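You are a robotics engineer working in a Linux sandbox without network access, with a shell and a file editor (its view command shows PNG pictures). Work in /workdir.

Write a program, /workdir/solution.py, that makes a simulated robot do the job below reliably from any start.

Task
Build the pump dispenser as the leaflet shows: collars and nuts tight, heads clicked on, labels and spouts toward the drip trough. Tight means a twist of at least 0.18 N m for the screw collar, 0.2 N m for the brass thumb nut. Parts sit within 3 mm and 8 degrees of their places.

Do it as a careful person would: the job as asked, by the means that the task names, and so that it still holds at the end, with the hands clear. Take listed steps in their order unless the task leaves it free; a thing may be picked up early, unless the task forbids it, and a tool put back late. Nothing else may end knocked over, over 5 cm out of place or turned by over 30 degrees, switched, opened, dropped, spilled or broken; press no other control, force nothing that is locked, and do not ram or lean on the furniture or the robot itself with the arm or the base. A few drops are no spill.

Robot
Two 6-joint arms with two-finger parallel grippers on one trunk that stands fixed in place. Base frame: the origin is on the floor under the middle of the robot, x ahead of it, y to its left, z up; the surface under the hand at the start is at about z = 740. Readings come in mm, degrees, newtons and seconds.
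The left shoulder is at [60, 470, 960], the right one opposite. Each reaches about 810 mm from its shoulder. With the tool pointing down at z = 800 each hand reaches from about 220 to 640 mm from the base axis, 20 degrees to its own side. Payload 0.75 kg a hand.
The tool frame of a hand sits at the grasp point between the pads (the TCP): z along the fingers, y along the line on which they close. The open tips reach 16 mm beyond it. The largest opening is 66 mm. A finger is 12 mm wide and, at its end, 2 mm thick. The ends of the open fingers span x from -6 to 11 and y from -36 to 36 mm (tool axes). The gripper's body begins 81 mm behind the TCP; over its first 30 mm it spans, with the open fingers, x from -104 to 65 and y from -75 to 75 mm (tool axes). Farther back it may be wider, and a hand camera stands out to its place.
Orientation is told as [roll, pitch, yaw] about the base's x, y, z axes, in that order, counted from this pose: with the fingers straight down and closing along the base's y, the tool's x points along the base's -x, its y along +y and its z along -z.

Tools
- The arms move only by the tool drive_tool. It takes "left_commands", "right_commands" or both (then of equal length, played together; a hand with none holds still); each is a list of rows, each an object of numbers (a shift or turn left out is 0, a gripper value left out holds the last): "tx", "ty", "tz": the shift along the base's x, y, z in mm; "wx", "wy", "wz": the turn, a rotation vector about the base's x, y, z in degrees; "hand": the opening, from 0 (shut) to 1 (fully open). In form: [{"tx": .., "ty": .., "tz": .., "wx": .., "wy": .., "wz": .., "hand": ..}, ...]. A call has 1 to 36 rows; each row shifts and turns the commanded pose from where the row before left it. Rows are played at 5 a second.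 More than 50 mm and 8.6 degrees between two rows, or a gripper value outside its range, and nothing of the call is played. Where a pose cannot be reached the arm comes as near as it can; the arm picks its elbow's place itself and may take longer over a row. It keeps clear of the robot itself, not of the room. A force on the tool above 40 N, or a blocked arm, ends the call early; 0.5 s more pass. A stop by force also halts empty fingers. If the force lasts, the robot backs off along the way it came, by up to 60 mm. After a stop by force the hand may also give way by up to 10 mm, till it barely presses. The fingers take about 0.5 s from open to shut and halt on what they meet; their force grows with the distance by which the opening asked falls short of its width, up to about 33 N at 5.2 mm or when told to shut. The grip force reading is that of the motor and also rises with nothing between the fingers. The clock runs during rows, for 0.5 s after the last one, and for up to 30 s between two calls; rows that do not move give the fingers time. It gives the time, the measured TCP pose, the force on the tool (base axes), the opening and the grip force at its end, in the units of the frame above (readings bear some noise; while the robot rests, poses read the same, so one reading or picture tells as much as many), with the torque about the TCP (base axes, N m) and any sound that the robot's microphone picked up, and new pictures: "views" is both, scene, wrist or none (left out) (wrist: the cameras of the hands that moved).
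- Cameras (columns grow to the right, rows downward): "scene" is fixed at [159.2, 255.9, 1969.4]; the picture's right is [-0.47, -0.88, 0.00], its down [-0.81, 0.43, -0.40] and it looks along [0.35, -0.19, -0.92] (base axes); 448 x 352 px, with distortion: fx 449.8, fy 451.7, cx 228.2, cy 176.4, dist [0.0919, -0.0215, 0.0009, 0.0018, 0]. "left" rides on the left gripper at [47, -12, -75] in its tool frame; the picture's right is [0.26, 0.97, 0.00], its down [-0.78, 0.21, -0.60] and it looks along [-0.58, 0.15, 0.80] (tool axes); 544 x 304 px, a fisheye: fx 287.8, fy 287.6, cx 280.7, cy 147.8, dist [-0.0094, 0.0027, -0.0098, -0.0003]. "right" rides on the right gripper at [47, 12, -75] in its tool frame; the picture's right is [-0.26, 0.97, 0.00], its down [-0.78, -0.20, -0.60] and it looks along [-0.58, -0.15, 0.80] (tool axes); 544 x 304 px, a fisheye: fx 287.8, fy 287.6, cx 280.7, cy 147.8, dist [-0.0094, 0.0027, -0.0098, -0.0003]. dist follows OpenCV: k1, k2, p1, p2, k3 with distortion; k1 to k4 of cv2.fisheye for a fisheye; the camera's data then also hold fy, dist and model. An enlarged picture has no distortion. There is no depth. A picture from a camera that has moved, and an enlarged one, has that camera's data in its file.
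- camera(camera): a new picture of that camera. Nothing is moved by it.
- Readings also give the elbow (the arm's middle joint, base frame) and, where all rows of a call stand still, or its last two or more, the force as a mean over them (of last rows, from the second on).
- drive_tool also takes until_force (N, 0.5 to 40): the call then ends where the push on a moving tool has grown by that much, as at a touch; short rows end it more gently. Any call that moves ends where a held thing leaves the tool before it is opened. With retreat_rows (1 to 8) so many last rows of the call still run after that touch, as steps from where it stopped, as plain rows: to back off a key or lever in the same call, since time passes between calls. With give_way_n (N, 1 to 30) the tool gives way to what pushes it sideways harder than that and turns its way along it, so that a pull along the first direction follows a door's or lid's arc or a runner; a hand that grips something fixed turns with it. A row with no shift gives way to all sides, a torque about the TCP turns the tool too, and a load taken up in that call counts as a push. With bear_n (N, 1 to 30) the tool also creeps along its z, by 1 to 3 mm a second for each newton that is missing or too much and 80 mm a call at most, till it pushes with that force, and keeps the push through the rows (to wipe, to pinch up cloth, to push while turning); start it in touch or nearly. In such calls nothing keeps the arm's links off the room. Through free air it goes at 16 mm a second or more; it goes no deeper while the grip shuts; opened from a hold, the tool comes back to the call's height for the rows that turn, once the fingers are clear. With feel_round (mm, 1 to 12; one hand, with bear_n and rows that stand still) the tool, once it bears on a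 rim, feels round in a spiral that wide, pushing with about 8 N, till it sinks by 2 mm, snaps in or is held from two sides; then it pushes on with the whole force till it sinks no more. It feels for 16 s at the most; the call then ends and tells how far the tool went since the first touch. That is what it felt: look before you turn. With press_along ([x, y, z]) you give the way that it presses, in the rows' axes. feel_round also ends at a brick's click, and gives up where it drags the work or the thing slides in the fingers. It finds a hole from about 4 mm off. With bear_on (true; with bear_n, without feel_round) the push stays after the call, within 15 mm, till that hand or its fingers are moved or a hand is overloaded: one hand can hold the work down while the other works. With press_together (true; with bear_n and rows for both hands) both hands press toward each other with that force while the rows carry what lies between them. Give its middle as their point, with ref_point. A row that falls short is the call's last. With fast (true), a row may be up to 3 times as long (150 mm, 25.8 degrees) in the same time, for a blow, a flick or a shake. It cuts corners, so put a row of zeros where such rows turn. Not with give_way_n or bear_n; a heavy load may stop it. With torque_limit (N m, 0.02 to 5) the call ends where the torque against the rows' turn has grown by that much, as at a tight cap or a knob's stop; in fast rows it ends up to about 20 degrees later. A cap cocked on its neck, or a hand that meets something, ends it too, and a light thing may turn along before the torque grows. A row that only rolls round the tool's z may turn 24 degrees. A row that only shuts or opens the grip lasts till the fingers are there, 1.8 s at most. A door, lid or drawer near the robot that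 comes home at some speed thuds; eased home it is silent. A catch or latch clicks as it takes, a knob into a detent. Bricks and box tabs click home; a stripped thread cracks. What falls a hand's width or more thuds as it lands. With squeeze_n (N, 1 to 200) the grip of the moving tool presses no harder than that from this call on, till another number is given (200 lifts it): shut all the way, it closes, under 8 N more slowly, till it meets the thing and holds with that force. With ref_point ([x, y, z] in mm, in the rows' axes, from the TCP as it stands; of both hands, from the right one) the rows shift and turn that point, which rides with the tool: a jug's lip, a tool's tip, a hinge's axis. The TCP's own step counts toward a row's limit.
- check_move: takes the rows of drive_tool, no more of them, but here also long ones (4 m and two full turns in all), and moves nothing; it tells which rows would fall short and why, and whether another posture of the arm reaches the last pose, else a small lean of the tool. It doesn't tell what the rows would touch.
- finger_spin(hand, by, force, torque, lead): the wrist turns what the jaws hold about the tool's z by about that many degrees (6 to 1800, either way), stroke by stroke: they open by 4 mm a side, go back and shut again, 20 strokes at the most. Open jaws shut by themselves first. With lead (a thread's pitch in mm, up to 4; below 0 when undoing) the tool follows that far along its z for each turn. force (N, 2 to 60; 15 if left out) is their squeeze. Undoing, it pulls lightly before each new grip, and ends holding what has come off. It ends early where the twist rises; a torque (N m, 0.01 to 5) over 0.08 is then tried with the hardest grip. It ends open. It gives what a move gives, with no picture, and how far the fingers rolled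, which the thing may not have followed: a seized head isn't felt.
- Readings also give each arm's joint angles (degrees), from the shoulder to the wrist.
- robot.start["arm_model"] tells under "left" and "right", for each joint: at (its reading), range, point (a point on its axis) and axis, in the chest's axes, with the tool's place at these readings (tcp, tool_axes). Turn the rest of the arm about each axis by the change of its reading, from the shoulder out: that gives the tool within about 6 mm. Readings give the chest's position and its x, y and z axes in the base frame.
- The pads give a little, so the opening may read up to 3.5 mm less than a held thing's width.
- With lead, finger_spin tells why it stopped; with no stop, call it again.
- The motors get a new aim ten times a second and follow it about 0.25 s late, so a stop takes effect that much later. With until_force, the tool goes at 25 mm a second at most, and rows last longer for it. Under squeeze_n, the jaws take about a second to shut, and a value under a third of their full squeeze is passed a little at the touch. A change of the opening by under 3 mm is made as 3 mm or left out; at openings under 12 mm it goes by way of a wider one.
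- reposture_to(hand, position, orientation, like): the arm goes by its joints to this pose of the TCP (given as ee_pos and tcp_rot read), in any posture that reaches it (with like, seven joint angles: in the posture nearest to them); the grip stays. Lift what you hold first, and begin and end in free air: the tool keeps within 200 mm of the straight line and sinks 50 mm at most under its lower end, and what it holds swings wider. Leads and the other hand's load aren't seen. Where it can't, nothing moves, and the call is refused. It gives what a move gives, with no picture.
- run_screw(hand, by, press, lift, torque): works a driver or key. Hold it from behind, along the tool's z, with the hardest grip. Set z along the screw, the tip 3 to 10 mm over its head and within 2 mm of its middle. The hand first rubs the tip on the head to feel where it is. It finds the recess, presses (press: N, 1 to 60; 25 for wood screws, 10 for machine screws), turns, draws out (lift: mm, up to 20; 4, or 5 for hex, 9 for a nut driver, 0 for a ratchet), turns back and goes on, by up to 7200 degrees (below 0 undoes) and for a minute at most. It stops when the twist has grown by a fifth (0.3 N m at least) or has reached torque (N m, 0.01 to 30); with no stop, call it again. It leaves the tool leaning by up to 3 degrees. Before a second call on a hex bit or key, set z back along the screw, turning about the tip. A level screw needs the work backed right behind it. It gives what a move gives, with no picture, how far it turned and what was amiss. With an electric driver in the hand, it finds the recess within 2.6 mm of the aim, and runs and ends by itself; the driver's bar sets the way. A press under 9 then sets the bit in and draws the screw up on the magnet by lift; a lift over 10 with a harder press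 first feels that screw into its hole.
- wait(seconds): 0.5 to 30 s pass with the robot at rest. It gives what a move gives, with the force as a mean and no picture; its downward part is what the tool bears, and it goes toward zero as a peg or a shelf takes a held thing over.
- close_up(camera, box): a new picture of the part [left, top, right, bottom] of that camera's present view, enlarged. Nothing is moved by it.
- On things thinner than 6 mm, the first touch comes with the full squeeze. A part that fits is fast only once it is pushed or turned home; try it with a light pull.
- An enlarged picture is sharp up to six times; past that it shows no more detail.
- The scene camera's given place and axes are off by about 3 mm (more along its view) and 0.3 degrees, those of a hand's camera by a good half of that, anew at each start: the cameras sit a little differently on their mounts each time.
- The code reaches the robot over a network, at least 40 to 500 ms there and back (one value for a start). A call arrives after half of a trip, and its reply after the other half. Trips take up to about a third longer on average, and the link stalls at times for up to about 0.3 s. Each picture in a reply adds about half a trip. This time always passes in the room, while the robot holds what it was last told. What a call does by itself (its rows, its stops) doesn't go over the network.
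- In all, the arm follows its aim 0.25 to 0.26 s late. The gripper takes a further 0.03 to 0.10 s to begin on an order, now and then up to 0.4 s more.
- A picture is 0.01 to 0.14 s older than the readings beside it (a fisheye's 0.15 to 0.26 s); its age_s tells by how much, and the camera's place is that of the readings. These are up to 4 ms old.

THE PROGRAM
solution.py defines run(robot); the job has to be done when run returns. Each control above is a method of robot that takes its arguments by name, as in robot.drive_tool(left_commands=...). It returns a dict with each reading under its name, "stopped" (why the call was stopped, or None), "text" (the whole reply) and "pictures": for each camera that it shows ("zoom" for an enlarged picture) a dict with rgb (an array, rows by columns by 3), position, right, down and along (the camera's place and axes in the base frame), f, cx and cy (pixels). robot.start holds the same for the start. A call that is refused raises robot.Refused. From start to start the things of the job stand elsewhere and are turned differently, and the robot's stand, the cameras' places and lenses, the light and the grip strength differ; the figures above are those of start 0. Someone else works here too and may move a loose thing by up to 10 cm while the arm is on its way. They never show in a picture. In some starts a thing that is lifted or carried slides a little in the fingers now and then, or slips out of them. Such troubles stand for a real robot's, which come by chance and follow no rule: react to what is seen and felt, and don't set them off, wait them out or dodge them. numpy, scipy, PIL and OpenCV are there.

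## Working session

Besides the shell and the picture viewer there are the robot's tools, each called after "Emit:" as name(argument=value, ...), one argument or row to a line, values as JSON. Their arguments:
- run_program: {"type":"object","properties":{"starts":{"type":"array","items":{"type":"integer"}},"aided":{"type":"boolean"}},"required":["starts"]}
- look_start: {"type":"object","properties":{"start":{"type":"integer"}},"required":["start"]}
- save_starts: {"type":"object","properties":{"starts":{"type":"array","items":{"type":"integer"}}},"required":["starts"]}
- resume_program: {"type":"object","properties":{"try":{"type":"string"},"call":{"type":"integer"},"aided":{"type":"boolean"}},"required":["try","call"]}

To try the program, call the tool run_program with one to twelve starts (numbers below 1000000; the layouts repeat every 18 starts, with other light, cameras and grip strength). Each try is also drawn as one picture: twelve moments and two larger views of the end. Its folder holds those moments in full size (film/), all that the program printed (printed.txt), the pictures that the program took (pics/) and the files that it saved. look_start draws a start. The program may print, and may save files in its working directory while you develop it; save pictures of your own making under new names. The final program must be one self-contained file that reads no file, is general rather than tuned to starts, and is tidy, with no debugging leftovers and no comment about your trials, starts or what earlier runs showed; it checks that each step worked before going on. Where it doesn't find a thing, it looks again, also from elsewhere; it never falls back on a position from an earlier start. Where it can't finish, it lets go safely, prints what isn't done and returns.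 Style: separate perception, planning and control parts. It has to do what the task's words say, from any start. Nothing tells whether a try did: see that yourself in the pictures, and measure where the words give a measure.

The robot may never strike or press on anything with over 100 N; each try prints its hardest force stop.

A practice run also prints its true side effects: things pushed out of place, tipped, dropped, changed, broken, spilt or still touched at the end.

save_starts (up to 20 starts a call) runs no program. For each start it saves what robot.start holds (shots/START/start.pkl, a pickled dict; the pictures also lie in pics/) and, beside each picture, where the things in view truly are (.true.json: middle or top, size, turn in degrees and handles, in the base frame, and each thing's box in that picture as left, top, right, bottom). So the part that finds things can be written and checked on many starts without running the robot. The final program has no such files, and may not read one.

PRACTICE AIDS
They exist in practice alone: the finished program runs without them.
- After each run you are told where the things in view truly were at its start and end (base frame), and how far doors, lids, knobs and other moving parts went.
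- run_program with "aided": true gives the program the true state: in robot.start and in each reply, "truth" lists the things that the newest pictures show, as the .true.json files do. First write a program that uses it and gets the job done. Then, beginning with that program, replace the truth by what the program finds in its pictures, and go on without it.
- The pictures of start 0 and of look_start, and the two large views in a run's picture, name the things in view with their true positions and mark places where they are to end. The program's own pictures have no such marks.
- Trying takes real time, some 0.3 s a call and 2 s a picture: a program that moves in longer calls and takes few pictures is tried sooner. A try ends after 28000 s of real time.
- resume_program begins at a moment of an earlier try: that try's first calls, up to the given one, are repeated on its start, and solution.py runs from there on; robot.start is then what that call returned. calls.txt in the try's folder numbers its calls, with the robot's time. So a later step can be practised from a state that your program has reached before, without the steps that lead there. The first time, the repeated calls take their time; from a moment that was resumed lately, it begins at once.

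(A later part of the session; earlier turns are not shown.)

```bash
cd /workdir && ls -la . src dev keep runs 2>/dev/null | head -120
```

```text
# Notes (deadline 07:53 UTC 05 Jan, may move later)
Leaflet: 1 stand, 2 trough into seat in front of pockets, 3 flasks (orange left(+y), white mid, green right; labels to trough), 4 tubes, 5 collars, 6 bar, 7 two nuts, 8 heads (spouts to trough).
truth lists omit the second nut. dev/tab.py prints layouts. dev/montage.py out cols scale files.
Arm: upper 306, forearm 300, wrist->TCP 200. Stand is beyond straight-down reach of both arms.
.:
total 52
drwxr-xr-x 10 agent agent 4096 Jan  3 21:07 .
drwxr-xr-x 22 root  root  4096 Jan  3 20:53 ..
drwxr-xr-x  2 agent agent 4096 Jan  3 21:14 dev
drwxr-xr-x  8 agent agent 4096 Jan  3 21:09 keep
drwxr-xr-x  2 agent agent 4096 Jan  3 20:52 pics
drwxr-xr-x  9 agent agent 4096 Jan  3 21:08 runs
drwxr-xr-x 20 agent agent 4096 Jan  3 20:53 shots
-rw-r--r--  1 agent agent 5400 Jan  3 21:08 solution.py
drwxr-xr-x  2 agent agent 4096 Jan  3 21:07 src
drwxr-xr-x  3 agent agent 4096 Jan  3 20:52 start0
drwxr-xr-x  2 agent agent 4096 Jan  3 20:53 view

dev:
total 8972
drwxr-xr-x  2 agent agent    4096 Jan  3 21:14 .
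drwxr-xr-x 10 agent agent    4096 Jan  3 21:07 ..
-rw-r--r--  1 agent agent    1484 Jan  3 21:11 G.pkl
-rw-r--r--  1 agent agent    1621 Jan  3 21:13 G2.pkl
-rw-r--r--  1 agent agent 9105170 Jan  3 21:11 cams.pkl
-rw-r--r--  1 agent agent    1084 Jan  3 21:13 dims.txt
-rw-r--r--  1 agent agent    2519 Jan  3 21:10 fing.py
-rw-r--r--  1 agent agent    1477 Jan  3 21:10 fing2.py
-rw-r--r--  1 agent agent    4862 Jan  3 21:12 geo.py
-rw-r--r--  1 agent agent     769 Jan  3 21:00 jerr.py
-rw-r--r--  1 agent agent     968 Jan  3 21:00 kin0.py
-rw-r--r--  1 agent agent    1253 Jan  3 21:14 kreg.py
-rw-r--r--  1 agent agent     557 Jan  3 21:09 m2.py
-rw-r--r--  1 agent agent     801 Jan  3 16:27 montage.py
-rw-r--r--  1 agent agent     430 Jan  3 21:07 t1.py
-rw-r--r--  1 agent agent    1019 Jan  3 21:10 t2.py
-rw-r--r--  1 agent agent    3338 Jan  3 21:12 t3.py
-rw-r--r--  1 agent agent     829 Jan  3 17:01 tab.py
-rw-r--r--  1 agent agent    1924 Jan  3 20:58 x0.py
-rw-r--r--  1 agent agent    2892 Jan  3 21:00 xl.py

keep:
total 32
drwxr-xr-x  8 agent agent 4096 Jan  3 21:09 .
drwxr-xr-x 10 agent agent 4096 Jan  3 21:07 ..
drwxr-xr-x  2 agent agent 4096 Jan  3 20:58 r003
drwxr-xr-x  2 agent agent 4096 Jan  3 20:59 r004
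drwxr-xr-x  2 agent agent 4096 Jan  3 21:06 r005
drwxr-xr-x  2 agent agent 4096 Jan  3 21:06 r006_2
drwxr-xr-x  2 agent agent 4096 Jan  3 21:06 r006_9
drwxr-xr-x  2 agent agent 4096 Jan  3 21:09 r007

runs:
total 36
drwxr-xr-x  9 agent agent 4096 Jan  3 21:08 .
drwxr-xr-x 10 agent agent 4096 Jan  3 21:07 ..
drwxr-xr-x  2 agent agent 4096 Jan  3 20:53 002_start0
drwxr-xr-x  4 agent agent 4096 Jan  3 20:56 003_start0
drwxr-xr-x  4 agent agent 4096 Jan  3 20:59 004_start0
drwxr-xr-x  4 agent agent 4096 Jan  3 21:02 005_start0
drwxr-xr-x  4 agent agent 4096 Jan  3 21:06 006_start2
drwxr-xr-x  4 agent agent 4096 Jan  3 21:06 006_start9
drwxr-xr-x  4 agent agent 4096 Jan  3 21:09 007_start0

src:
total 28
drwxr-xr-x  2 agent agent  4096 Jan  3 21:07 .
drwxr-xr-x 10 agent agent  4096 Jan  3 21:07 ..
-rw-r--r--  1 agent agent  7666 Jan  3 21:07 a_geometry.py
-rw-r--r--  1 agent agent 11871 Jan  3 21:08 c_view.py
```

```bash
cd /workdir && cat src/a_geometry.py src/c_view.py
```

```text
"""Builds the pump dispenser with two soft arms.

The left arm pulls the stand into its own reach and assembles the parts in the leaflet's order;
the right arm passes it the parts that lie too far off. Every grasp and every fit is aimed by
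matching edge models of the parts to the hand camera's picture.

Units are millimetres, degrees and newtons; a pose is a 4 x 4 matrix.
"""
import itertools
from dataclasses import dataclass, field

import cv2
import numpy as np
from scipy.spatial.transform import Rotation

# ======================================================================================
# Geometry
# ======================================================================================

TABLE_Z = 740.0
UP = np.array([0.0, 0.0, 1.0])


def unit(v):
    v = np.asarray(v, float)
    return v / np.maximum(np.linalg.norm(v, axis=-1, keepdims=True), 1e-9)


def wrap(angle, period=360.0):
    return (angle + period / 2) % period - period / 2


def turn(vector):
    """The rotation matrix of a rotation vector."""
    return Rotation.from_rotvec(vector, degrees=True).as_matrix()


def turn_vector(rotation):
    return Rotation.from_matrix(rotation).as_rotvec(degrees=True)


def pose_of(position=(0, 0, 0), rotation=None):
    pose = np.eye(4)
    pose[:3, 3] = position
    if rotation is not None:
        pose[:3, :3] = rotation
    return pose


def upright(x, y, z=TABLE_Z, yaw=0.0):
    return pose_of((x, y, z), turn((0, 0, yaw)))


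def inverse(pose):
    return pose_of(-pose[:3, :3].T @ pose[:3, 3], pose[:3, :3].T)


def apply(pose, points):
    return np.asarray(points, float) @ pose[:3, :3].T + pose[:3, 3]


def shifted(pose, shift):
    return pose_of(pose[:3, 3] + shift, pose[:3, :3])


def yaw_of(pose):
    return np.degrees(np.arctan2(pose[1, 0], pose[0, 0]))


def tilt_of(pose):
    return np.degrees(np.arccos(np.clip(pose[2, 2], -1, 1)))


def heading(vector):
    return np.degrees(np.arctan2(vector[1], vector[0]))


def twist_about(pivot, twist):
    """The motion that shifts a pivot by twist[:3] and turns about it by twist[3:]."""
    rotation = turn(twist[3:])
    return pose_of(pivot + twist[:3] - rotation @ pivot, rotation)


def twist_between(start, end, pivot=None):
    """The twist about a pivot (the start's origin, unless given) that leads from start to end."""
    pivot = start[:3, 3] if pivot is None else pivot
    motion = end @ inverse(start)
    return np.r_[apply(motion, pivot) - pivot, turn_vector(motion[:3, :3])]


def blend(start, end, share):
    return twist_about(start[:3, 3], share * twist_between(start, end)) @ start


class Shape:
    """The edges that a thing shows in a picture, and the boxes and rods that it fills."""

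    SPACING = 2.5

    def __init__(self, dark=False):
        self.dark = dark
        self.points = np.zeros((0, 3))
        self.tangents = np.zeros((0, 3))
        self.radii = np.zeros(0)
        self.boxes = []
        self.rods = []

    def _add(self, points, tangents, radius):
        self.points = np.vstack([self.points, points])
        self.tangents = np.vstack([self.tangents, np.broadcast_to(tangents, points.shape)])
        self.radii = np.r_[self.radii, np.full(len(points), radius)]

    def line(self, start, end, radius=0.0):
        """A straight edge; with a radius, the two outlines of a rod about that line."""
        start, end = np.array(start, float), np.array(end, float)
        count = max(3, round(np.linalg.norm(end - start) / self.SPACING))
        points = start + (np.arange(count)[:, None] + 0.5) / count * (end - start)
        for side in (radius, -radius) if radius else (0.0,):
            self._add(points, unit(end - start), side)

    def loop(self, corners, radius=0.0):
        for start, end in zip(corners, corners[1:] + corners[:1]):
            self.line(start, end, radius)

    def frame(self, x, y, z, half_x, half_y, radius=0.0):
        signs = ((1, 1), (1, -1), (-1, -1), (-1, 1))
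        self.loop([(x + i * half_x, y + j * half_y, z) for i, j in signs], radius)

    def ring(self, x, y, z, radius):
        angles = np.linspace(0, 2 * np.pi, max(12, round(radius * 4)), endpoint=False)
        cos, sin, zero = np.cos(angles), np.sin(angles), 0 * angles
        self._add(np.c_[x + radius * cos, y + radius * sin, z + zero], np.c_[-sin, cos, zero], 0.0)

    def fill(self, x, y, low, high, half_x, half_y):
        self.boxes.append([(x - half_x, y - half_y, low), (x + half_x, y + half_y, high)])

    def box(self, x, y, low, high, half_x, half_y, solid=True):
        for z in (low, high):
            self.frame(x, y, z, half_x, half_y)
        for i, j in itertools.product((-half_x, half_x), (-half_y, half_y)):
            self.line((x + i, y + j, low), (x + i, y + j, high))
        if solid:
            self.fill(x, y, low, high, half_x, half_y)

    def rod(self, start, end, radius):
        self.line(start, end, radius)
        self.rods.append((np.array(start, float), np.array(end, float), radius))

    def cylinder(self, x, y, low, high, radius):
        self.rod((x, y, low), (x, y, high), radius)
        self.ring(x, y, low, radius)
        self.ring(x, y, high, radius)

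    def rounded_box(self, low, high, half_x, half_y, radius):
        a, b = half_x - radius, half_y - radius
        corners = [(a, b), (a, -b), (-a, -b), (-a, b)]
        for corner, following in zip(corners, corners[1:] + corners[:1]):
            self.rod((*corner, low + radius), (*corner, high - radius), radius)
            for z in (low + radius, high - radius):
                self.rod((*corner, z), (*following, z), radius)
        self.fill(0, 0, low, high, a, b)
        self.fill(0, 0, low + radius, high - radius, half_x, b)
        self.fill(0, 0, low + radius, high - radius, a, half_y)

    def edges(self, eye):
        """Edge points as seen from the eye, and the direction across each edge."""
        sight = eye - self.points
        sight -= self.tangents * np.sum(sight * self.tangents, axis=1, keepdims=True)
        across = unit(np.cross(self.tangents, sight))
        radii = self.radii[:, None]
        lean = np.minimum(np.abs(radii) / (np.linalg.norm(sight, axis=1, keepdims=True) + 1e-6), 1)
        points = self.points + radii * np.sqrt(1 - lean ** 2) * across
        return points + np.abs(radii) * lean * unit(sight), across

    def depth(self, eye, rays, shrink=0.15):
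        """How far each ray from the eye runs until it meets the shape (inf if it misses)."""
        nearest = np.full(len(rays), np.inf)
        slopes = 1 / np.where(np.abs(rays) < 1e-9, 1e-9, rays).T
        for low, high in self.boxes:
            a = (np.add(low, shrink) - eye)[:, None] * slopes
            b = (np.subtract(high, shrink) - eye)[:, None] * slopes
            enter, leave = np.minimum(a, b).max(0), np.maximum(a, b).min(0)
            nearest = np.where((enter < leave) & (leave > 0), np.minimum(nearest, enter), nearest)
        for start, end, radius in self.rods:
            length = np.linalg.norm(end - start)
            axis, offset = (end - start) / length, eye - start
            rise, height = rays @ axis + 1e-9, offset @ axis
            a, b = 1 - rise ** 2 + 1e-8, rays @ offset - rise * height
            gap = b * b - a * (offset @ offset - height ** 2 - (radius - shrink) ** 2)
            root = np.sqrt(np.maximum(gap, 0))
            foot, top = -height / rise, (length - height) / rise
            enter = np.maximum((-b - root) / a, np.minimum(foot, top))
            leave = np.minimum((-b + root) / a, np.maximum(foot, top))
            nearest = np.where((enter < leave) & (leave > 0), np.minimum(nearest, enter), nearest)
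        return nearest


# ======================================================================================
# Perception: pictures and edge matching
# ======================================================================================

class View:
    """A picture with its lens. Points and rays are in the camera's own frame."""

    def __init__(self, picture):
        self.rgb = np.ascontiguousarray(picture["rgb"], np.uint8)
        axes = np.column_stack([picture[name] for name in ("right", "down", "along")])
        self.pose = pose_of(picture["position"], Rotation.from_matrix(axes).as_matrix())
        self.focal = np.array([picture["f"], picture.get("fy", picture["f"])])
        self.centre = np.array([picture["cx"], picture["cy"]])
        self.fisheye = picture.get("model") == "fisheye"
        self.distortion = np.array(picture.get("dist", np.zeros(5)), float)
        self.size = np.array(self.rgb.shape[1::-1])
        self.hidden = np.zeros(self.rgb.shape[:2], bool)
        lab = cv2.cvtColor(self.rgb.astype(np.float32) / 255, cv2.COLOR_RGB2Lab)
        self.lab = cv2.GaussianBlur(lab, (0, 0), 0.7)

    def project(self, points):
        x, y, z = np.asarray(points, float).T
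        k = self.distortion
        if self.fisheye:
            off_axis = np.hypot(x, y) + 1e-9
            angle = np.arctan2(off_axis, z)
            r2 = np.minimum(angle, 1.3) ** 2
            scale = angle * (1 + r2 * (k[0] + r2 * (k[1] + r2 * (k[2] + r2 * k[3])))) / off_axis
            u, v = x * scale, y * scale
        else:
            x, y = x / np.maximum(z, 1), y / np.maximum(z, 1)
            r2 = np.minimum(x * x + y * y, 1.5)
            scale = 1 + r2 * (k[0] + r2 * (k[1] + r2 * k[4]))
            u = x * scale + 2 * k[2] * x * y + k[3] * (r2 + 2 * x * x)
            v = y * scale + k[2] * (r2 + 2 * y * y) + 2 * k[3] * x * y
        return np.stack([u, v], axis=-1) * self.focal + self.centre

    def rays(self, pixels):
        flat = ((np.asarray(pixels, float) - self.centre) / self.focal).reshape(-1, 1, 2)
        undistort = cv2.fisheye.undistortPoints if self.fisheye else cv2.undistortPoints
        flat = undistort(flat, np.eye(3), self.distortion).reshape(-1, 2)
        return unit(np.c_[flat, np.ones(len(flat))])

    def shows(self, pixels, border=4):
        """Which pixels lie in the picture and are not covered by the fingers."""
        inside = np.all((pixels >= border) & (pixels < self.size - 1 - border), axis=-1)
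        whole = np.where(inside[..., None], np.round(pixels), 0).astype(int)
        return inside & ~self.hidden[whole[..., 1], whole[..., 0]]

    def sample(self, pixels):
        """Lab colours at a two-dimensional array of pixels."""
        return cv2.remap(self.lab, pixels.astype(np.float32), None, cv2.INTER_LINEAR,
                         borderMode=cv2.BORDER_REPLICATE)


@dataclass
class Outline:
    """The edge points of some bodies that a view shows."""
    points: np.ndarray      # in the bodies' common frame
    pixels: np.ndarray
    normals: np.ndarray     # across the edge, in the picture
    polarity: np.ndarray    # +1 or -1 where it gets brighter or darker along the normal, else 0
    owner: np.ndarray       # which body
    index: np.ndarray       # which of that body's points

    def __len__(self):
        return len(self.points)

    def only(self, chosen):
        return Outline(*(values[chosen] for values in vars(self).values()))


def outline(view, camera, bodies, screens=()):
    """Projects the edges of (shape, pose) bodies, leaving out what bodies or screens cover."""
    eye, to_camera, columns = camera[:3, 3], inverse(camera), []
    for number, (shape, pose) in enumerate(bodies):
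        local_eye = apply(inverse(pose), eye)
        points, across = shape.edges(local_eye)
        polarity = np.zeros(len(points))
        if shape.dark:
            for side in (-1, 1):
                rays = unit(points + side * 0.8 * across - local_eye)
                polarity -= side * np.isfinite(shape.depth(local_eye, rays))
        pixels, ahead, beside = (view.project(apply(to_camera @ pose, points + step))
                                 for step in (0, 0.3 * shape.tangents, 0.3 * across))
        normals = unit((ahead - pixels)[:, ::-1] * (1, -1))
        normals *= np.sign(np.sum(normals * (beside - pixels), axis=1, keepdims=True))
        index = np.flatnonzero(view.shows(pixels) & ((polarity != 0) | (not shape.dark)))
        columns.append((apply(pose, points[index]), pixels[index], normals[index], polarity[index],
                        np.full(len(index), number), index))
    seen = Outline(*(np.concatenate(column) for column in zip(*columns)))
    distance = np.linalg.norm(seen.points - eye, axis=1)
    rays, free = unit(seen.points - eye), np.ones(len(seen), bool)
    for shape, pose in [*bodies, *screens]:
        low, high = shape.points.min(0), shape.points.max(0)
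        middle = apply(pose, (low + high) / 2) - eye
        near = free & (middle @ middle - (rays @ middle) ** 2 < (np.linalg.norm(high - low) / 2 + 8) ** 2)
        if near.any():
            depth = shape.depth(apply(inverse(pose), eye), rays[near] @ pose[:3, :3])
            free[near] = depth > distance[near] - 0.3
    return seen.only(free)


def find_edges(view, seen, reach):
    """For each outline point: the offset to the best edge along its normal, and its clarity."""
    steps = np.arange(-np.ceil(reach) - 2, np.ceil(reach) + 3)
    line = seen.pixels[:, None] + steps[None, :, None] * seen.normals[:, None]
    along = seen.normals[:, None, ::-1] * (1, -1)
    profile = sum(view.sample(line + side * along) for side in (-1.5, 0, 1.5)) / 3
    slope = (profile[:, 2:] - profile[:, :-2]) / 2
    polarity = seen.polarity[:, None]
    strength = np.where(polarity == 0, np.linalg.norm(slope, axis=2), polarity * slope[..., 0] / 1.5)
    before, peak, after = strength[:, :-2], strength[:, 1:-1], strength[:, 2:]
    offsets = steps[2:-2] + 0.5 * (before - after) / np.minimum(before - 2 * peak + after, -1e-6)
    clarity = np.where((peak >= before) & (peak > after), np.clip((peak - 0.5) / (np.abs(peak) + 0.7), 0, 1), 0)
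    best = np.argmax(clarity * np.exp(-(steps[2:-2] / reach) ** 2), axis=1)
    rows = np.arange(len(seen))
    return np.clip(offsets[rows, best], -reach - 1, reach + 1), clarity[rows, best]


@dataclass
class Match:
    """How bodies have to move to lie on a picture's edges."""
    motion: np.ndarray
    pivot: np.ndarray
    information: np.ndarray     # inverse covariance of the twist about the pivot
    seen: Outline
    agreement: np.ndarray       # 0 to 1 for each point

    @property
    def quality(self):
        return self.agreement.sum() / (len(self.seen) + 3)


def edge_slopes(view, camera, seen, pivot):
    """By how many pixels each edge point moves along its normal for each unit of twist."""
    to_camera = inverse(camera)
    slopes = np.column_stack([
        np.sum((view.project(apply(to_camera, seen.points + 0.1 * axis)) - seen.pixels) * seen.normals, 1) * 10
        for axis in np.eye(3)])
    return np.c_[slopes, np.radians(np.cross(seen.points - pivot, slopes))]


def refine(view, camera, bodies, pivot, covariance, screens=(), twist=None, reaches=(6, 4, 3, 2, 2)):
    """Moves the bodies onto the nearest edges; the covariance tells how far they may be off."""
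    prior = np.linalg.inv(covariance)
    twist = np.zeros(6) if twist is None else np.array(twist, float)
    for reach in reaches:
        motion = twist_about(pivot, twist)
        seen = outline(view, camera, [(shape, motion @ pose) for shape, pose in bodies], screens)
        if len(seen) < 6:
            return Match(motion, pivot, np.zeros((6, 6)), seen, np.zeros(len(seen)))
        offsets, clarity = find_edges(view, seen, reach)
        slopes = edge_slopes(view, camera, seen, pivot + twist[:3])
        step = np.zeros(6)
        for scale in (0.8, 0.5, 0.35):
            weights = clarity / (1 + ((offsets - slopes @ step) / (scale * reach)) ** 2) ** 2
            information = slopes.T @ (weights[:, None] * slopes)
            step = np.linalg.solve(information + prior, slopes.T @ (weights * offsets) - prior @ twist)
        twist += step
    agreement = np.minimum(2 * clarity, 1) * np.exp(-((offsets - slopes @ step) / 1.2) ** 2)
    return Match(twist_about(pivot, twist), pivot, information, seen, agreement)


DIRECTIONS = 12


def edge_maps(view):
    """How clearly each pixel lies near an edge of each direction: any edge, then dark to bright."""
    if not hasattr(view, "maps"):
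        du, dv = (cv2.Sobel(view.lab, cv2.CV_32F, *order, scale=1 / 8) for order in ((1, 0), (0, 1)))
        uu, vv, uv = (du * du).sum(2), (dv * dv).sum(2), (du * dv).sum(2)
        strength = np.sqrt(np.hypot(uu - vv, 2 * uv))
        crest = strength / (cv2.dilate(strength, np.ones((5, 5))) + 1e-3)
        clarity = np.clip((strength - 0.5) / (strength + 0.7), 0, 1) * crest
        angle, light_angle = 0.5 * np.arctan2(2 * uv, uu - vv), np.arctan2(dv[..., 0], du[..., 0])
        light = np.hypot(du[..., 0], dv[..., 0])
        light = light / (light + 3) * crest
        steps = (np.arange(2 * DIRECTIONS) * np.pi / DIRECTIONS).astype(np.float32)
        layers = [clarity * np.square(np.square(np.square(np.cos(angle - a)))) for a in steps[:DIRECTIONS]]
        layers += [light * np.square(np.square(np.maximum(np.cos(light_angle - a), 0))) for a in steps]
        view.maps = np.stack([np.pad(np.where(view.hidden, np.float32(0.1),
                                              cv2.blur(cv2.dilate(layer, np.ones((3, 3))), (3, 3))),
                                     1, constant_values=0.1) for layer in layers])
    return view.maps


def search(view, camera, bodies, pivot, spans, variants=(np.zeros(6),), screens=(), keep=3):
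    """Tries each variant twist with all shares (-1 to 1) of the two span twists; gives the best."""
    maps, to_camera, found = edge_maps(view), inverse(camera), []
    for variant in variants:
        motion = twist_about(pivot, variant)
        seen = outline(view, camera, [(shape, motion @ pose) for shape, pose in bodies], screens)
        if len(seen) < 8:
            continue
        seen = seen.only(np.unique(np.linspace(0, len(seen) - 1, 350).astype(int)))
        flows = [10 * (view.project(apply(to_camera @ twist_about(pivot, span / 10), seen.points)) - seen.pixels)
                 for span in spans]
        counts = [int(np.clip(np.median(np.linalg.norm(flow, axis=1)) / 2, 1, 35)) for flow in flows]
        a, b = np.meshgrid(*(np.linspace(-1, 1, 2 * count + 1, dtype=np.float32) for count in counts))
        u, v = (np.clip(seen.pixels[:, i] + 1.5 + a[..., None] * flows[0][:, i] + b[..., None] * flows[1][:, i],
                        0, view.size[i] + 1).astype(int) for i in (0, 1))
        facing = seen.normals * np.where(seen.polarity < 0, -1, 1)[:, None]
        layer = np.round(np.arctan2(facing[:, 1], facing[:, 0]) * DIRECTIONS / np.pi).astype(int)
        layer = np.where(seen.polarity == 0, layer % DIRECTIONS, DIRECTIONS + layer % (2 * DIRECTIONS))
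        score = maps[layer, v, u].sum(2) / np.float32(len(seen) + 5)
        for i, j in np.argwhere((score >= cv2.dilate(score, np.ones((5, 5)))) & (score > 0.8 * score.max())):
            found.append((score[i, j], variant + a[i, j] * spans[0] + b[i, j] * spans[1]))
    return [twist for _, twist in sorted(found, key=lambda item: -item[0])[:keep]]


def match(view, camera, bodies, pivot, covariance, spans, variants=(np.zeros(6),), screens=(), keep=3):
    """A wide search, then the best of the refined candidates."""
    twists = search(view, camera, bodies, pivot, np.array(spans, float), variants, screens, keep)
    return max((refine(view, camera, bodies, pivot, covariance, screens, twist) for twist in twists or [None]),
               key=lambda result: result.quality)
```

```bash
cd /workdir && cat dev/xl.py dev/geo.py
```

```text
import numpy as np, pickle, time, os, sys
from scipy.spatial.transform import Rotation as Rot
DOWN=np.diag([-1.,1.,-1.])
def rpy2R(r): return Rot.from_euler('xyz',r,degrees=True).as_matrix()@DOWN
def toolR(az,tilt): return Rot.from_euler('yz',[-tilt,az],degrees=True).as_matrix()@DOWN
class X:
    def __init__(s,robot):
        s.r=robot; s.last=dict(robot.start); s.log=[]; s.n=0
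        s.cmd={h:s.pose(h) for h in ('left','right')}
    def pose(s,h): return np.array(s.last[h+'_ee_pos'],float), rpy2R(s.last[h+'_tcp_rot'])
    def call(s,name,**k):
        t=time.time(); r=getattr(s.r,name)(**k); s.n+=1
        s.last.update({a:b for a,b in r.items()})
        s.log.append((s.n,name,k,{a:(b if a!='pictures' else {c:{x:y for x,y in p.items() if x!='rgb'} for c,p in b.items()}) for a,b in r.items()},time.time()-t))
        return r
    def rows(s,h,p,R,step=40,ang=8,hand=None,hold=0):
        p0,R0=s.cmd[h]; p=np.array(p,float); d=p-p0; w=Rot.from_matrix(R@R0.T).as_rotvec(degrees=True)
        n=max(1,int(np.ceil(max(np.linalg.norm(d)/step,np.linalg.norm(w)/ang))))
        row=dict(zip(('tx','ty','tz','wx','wy','wz'),map(float,np.r_[d,w]/n)))
        if hand is not None: row['hand']=hand
        s.cmd[h]=(p,R)
        return [dict(row) for _ in range(n)]+[{'tx':0.}]*hold
    def move(s,h,p,R=None,step=40,hand=None,hold=0,ang=8,**k):
        if R is None: R=s.cmd[h][1]
        r=s.call('drive_tool',**{h+'_commands':s.rows(h,p,R,step,ang,hand=hand,hold=hold)},**k); s.show(h); return r
    def by(s,h,d,**k): return s.move(h,s.cmd[h][0]+d,**k)
    def show(s,h):
        p,R=s.pose(h); L=s.last
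        print(s.n,'t',L['time'],h,'cmd',s.cmd[h][0].round(1),'err',(p-s.cmd[h][0]).round(1),Rot.from_matrix(R@s.cmd[h][1].T).as_rotvec(degrees=True).round(1),'F',L[h+'_ft_force'],L[h+'_torque'],'w',L[h+'_width'],L[h+'_gripper_force'],L['stopped'] or '')
    def save(s): pickle.dump(s.log,open('log.pkl','wb'))
def Rz(a): c,s=np.cos(a),np.sin(a); return np.array([[c,-s,0],[s,c,0],[0,0,1.]])
def Ry(a): c,s=np.cos(a),np.sin(a); return np.array([[c,0,s],[0,1,0],[-s,0,c]])
L1,L2,L3,BEND=305.85,300.,200.,np.radians(11.226)
def fk(h,q):
    sg=-1 if h=='left' else 1
    a,b,c,d,e,f=np.radians(q); a*=sg; d*=sg; f*=sg
    R0=Rz(a); el=np.array([60,-sg*470,960.])+R0@Ry(b+BEND)@[0,0,L1]
    R1=R0@Ry(b+c); w=el+R1@[0,0,L2]; R=R1@Rz(d)@Ry(e)@Rz(f)
    return w+R[:,2]*L3,R
def ik(h,p,R):
    sg=-1 if h=='left' else 1
    w=p-R[:,2]*L3-[60,-sg*470,960.]; a=np.arctan2(w[1],w[0]); r=np.hypot(w[0],w[1]); D=np.linalg.norm(w)
    g=np.arccos(np.clip((D*D-L1*L1-L2*L2)/(2*L1*L2),-1,1))
    b=np.arctan2(r,w[2])-np.arctan2(L2*np.sin(g),L1+L2*np.cos(g))-BEND; c=g+BEND
    M=(Rz(a)@Ry(b+c)).T@R
    e=np.arccos(np.clip(M[2,2],-1,1)); d=np.arctan2(M[1,2],M[0,2]); f=np.arctan2(M[2,1],-M[2,0])
    return np.degrees([sg*a,b,c,sg*d,e,sg*f])
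def q6(v): return np.array(v,float)[[0,1,3,4,5,6]]
import sys,json,glob,pickle
exec(open('/workdir/src/a_geometry.py').read()); exec(open('/workdir/src/c_view.py').read())
sys.path.insert(0,'/workdir/dev'); from montage import montage
np.set_printoptions(suppress=True,linewidth=200,precision=2)
def load(f):
    d=json.load(open(f.replace('.png','.json'))); d['rgb']=cv2.imread(f)[...,::-1]; return View(d)
def draw(v,seen,s=2,agree=None,crop=False):
    im=cv2.resize(v.rgb[...,::-1],None,fx=s,fy=s,interpolation=cv2.INTER_CUBIC)
    for i,p in enumerate(seen.pixels):
        a=1 if agree is None else agree[i]
        cv2.circle(im,tuple(np.round(((p+.5)*s-.5)*16).astype(int)),12,(0,int(255*a),int(255*(1-a))),-1,cv2.LINE_AA,4)
    if crop and len(seen):
        a=np.maximum((seen.pixels.min(0)-12)*s,0).astype(int); b=((seen.pixels.max(0)+12)*s).astype(int); im=im[a[1]:b[1],a[0]:b[0]]
    return im
G=dict(stand=dict(pt=8,px=25,py=64,po=26.5,pi=23.3,ph=40,sx=25,sy=110,sr=6,sh=126,tr=3,th=144,rx=-30,rw=20,rl=98.5,rh=11,rg=36,ty=22,t0=26,t1=38,hx=57),
 flask=dict(h=92,r=4,nr=12,ni=9.5,ly=17,l0=45,l1=83,w=22),
 rack=dict(hx=26,hy=85,t=6,r=13,h=112,fr=12,fh=115,br=6.5,bh=129,sr=4,sh=148),
 bar=dict(hx=16,t=8,y1=64,r1=9.5,y2=110,r2=3.8),
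 trough=dict(hx=16.5,h=18,r=3),collar=dict(r=16,h=17),nut=dict(r=13,h=15,hr=3),
 head=dict(r=11.3,h=21.5,sz=16,sr=4,sl=40,ez=12,el=47))
def build(k,g):
    s=Shape(dark=k in('trough','collar','head')); g=type('o',(),g)
    if k=='stand':
        s.box(0,0,0,g.pt,g.hx,128)
        for y in(-g.py,0,g.py):
            s.box(g.px,y,g.pt,g.ph,g.po,g.po,solid=False); s.frame(g.px,y,g.ph,g.pi,g.pi)
            m=(g.po+g.pi)/2; w=(g.po-g.pi)/2
            for i in(-m,m): s.fill(g.px+i,y,g.pt,g.ph,w,g.po); s.fill(g.px,y+i,g.pt,g.ph,g.po,w)
            x=g.px-g.po-.2; s.loop([(x,y-g.ty,g.t0),(x,y+g.ty,g.t0),(x,y+g.ty,g.t1),(x,y-g.ty,g.t1)])
        for i in(-1,1):
            s.cylinder(g.px,i*g.sy,g.pt,g.sh,g.sr); s.cylinder(g.px,i*g.sy,g.sh,g.th,g.tr)
            for e in (0,g.re):
                c=[(g.rx-g.rw-e,i*g.rg,g.rh),(g.rx-g.rw-e,i*(g.rl+e),g.rh),(g.rx+g.rw+e,i*(g.rl+e),g.rh),(g.rx+g.rw+e,i*g.rg,g.rh)]
                for a,b in zip(c,c[1:]): s.line(a,b)
    if k=='flask':
        s.rounded_box(0,g.h,g.w,g.w,g.r); s.cylinder(0,0,g.h,106,g.nr); s.ring(0,0,106,g.ni)
        x=-g.w-.1; s.loop([(x,-g.ly,g.l0),(x,g.ly,g.l0),(x,g.ly,g.l1),(x,-g.ly,g.l1)])
    if k=='rack':
        s.box(0,0,0,g.t,g.hx,g.hy)
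        for y in(-60,0,60):
            s.cylinder(0,y,g.t,g.h,g.r); s.cylinder(0,y,g.h,g.fh,g.fr); s.cylinder(0,y,g.fh,g.bh,g.br); s.cylinder(0,y,g.bh,g.sh,g.sr)
    if k=='bar':
        s.box(0,0,0,g.t,g.hx,125)
        for y in(-g.y1,0,g.y1): s.ring(0,y,g.t,g.r1)
        for y in(-g.y2,g.y2): s.ring(0,y,g.t,g.r2)
    if k=='trough':
        s.box(0,0,g.l,g.h,g.hx,g.hy-g.r); s.box(0,0,g.l,g.h,g.hx-g.r,g.hy)
        for i,j in itertools.product((-1,1),(-1,1)): s.cylinder(i*(g.hx-g.r),j*(g.hy-g.r),g.l,g.h,g.r)
    if k=='collar': s.cylinder(0,0,0,g.h,g.r)
    if k=='nut': s.cylinder(0,0,g.l,g.t,g.r); s.cylinder(0,0,0,g.l,g.br); s.ring(0,0,g.h,g.hr)
    if k=='head':
        s.cylinder(0,0,0,g.h,g.r); s.rod((-g.r+1,0,g.sz),(-g.sl,0,g.sz),g.sr); s.rod((-g.sl,0,g.sz),(-g.el,0,g.ez),g.sr)
    return s
def truth(s):
    th={}
    for c in ('scene','left','right'):
        for t in json.load(open(f'/workdir/shots/{s%18}/pics/000_{c}.true.json'))['things']: th[(t['name'],tuple(t['centre']))]=t
    out=[]; tubes=[]
    for t in th.values():
        k=t['name'].split()[-1]; P=upright(*t['centre'][:2],t['foot_top_z'][0],t['yaw']+90)
        if k=='tube': tubes.append(P); continue
        if k=='head': P=P@pose_of((18.5,0,0))
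        out.append((k,P))
    P=np.mean(tubes,0); P[2,3]=740; out.append(('rack',P)); return out
DOWN=np.diag([-1.,1.,-1.])
def tool(r,h): return pose_of(r[h+'_ee_pos'],Rotation.from_euler('xyz',r[h+'_tcp_rot'],degrees=True).as_matrix()@DOWN)
MOUNT={'left':np.array([[0.2556, -0.776, -0.5766, 47.05], [0.9668, 0.2061, 0.1512, -13.45], [0.0015, -0.5961, 0.8029, -74.1], [0.0, 0.0, 0.0, 1.0]]),
'right':np.array([[-0.2565, -0.7763, -0.5758, 46.6], [0.9665, -0.2052, -0.154, 12.4], [0.0014, -0.596, 0.803, -75.4], [0.0, 0.0, 0.0, 1.0]])}
BLADE=[(8.8,-.2,16),(8.8,.8,16),(-1.2,-.3,16.1),(-29.5,7.4,-68.5),(24.9,9,-68.5),(24.9,39.7,-68.5),(-29.5,39.7,-68.5)]
KNUCKLE=[(17.7+10.5*np.cos(a),y,-50.5+10.5*np.sin(a)) for a in np.radians(range(-90,91,30)) for y in(6,25)]+[(x,y,-80) for x in(-20,18) for y in(8,34)]
def hide(v,mount,w):
    m=np.zeros(v.hidden.shape,np.uint8)
    for hull in(BLADE,KNUCKLE):
        for i in(-1,1):
            P=(np.array(hull)+[0,w/2,0])*[1,i,1]; P=((P[:,None]+P[None])/2).reshape(-1,3)
            px=np.clip(v.project(apply(inverse(mount),P)),-3000,3000)
            cv2.fillConvexPoly(m,cv2.convexHull(np.round(px).astype(np.int32)),1)
    v.hidden=cv2.dilate(m,np.ones((9,9)))>0
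```

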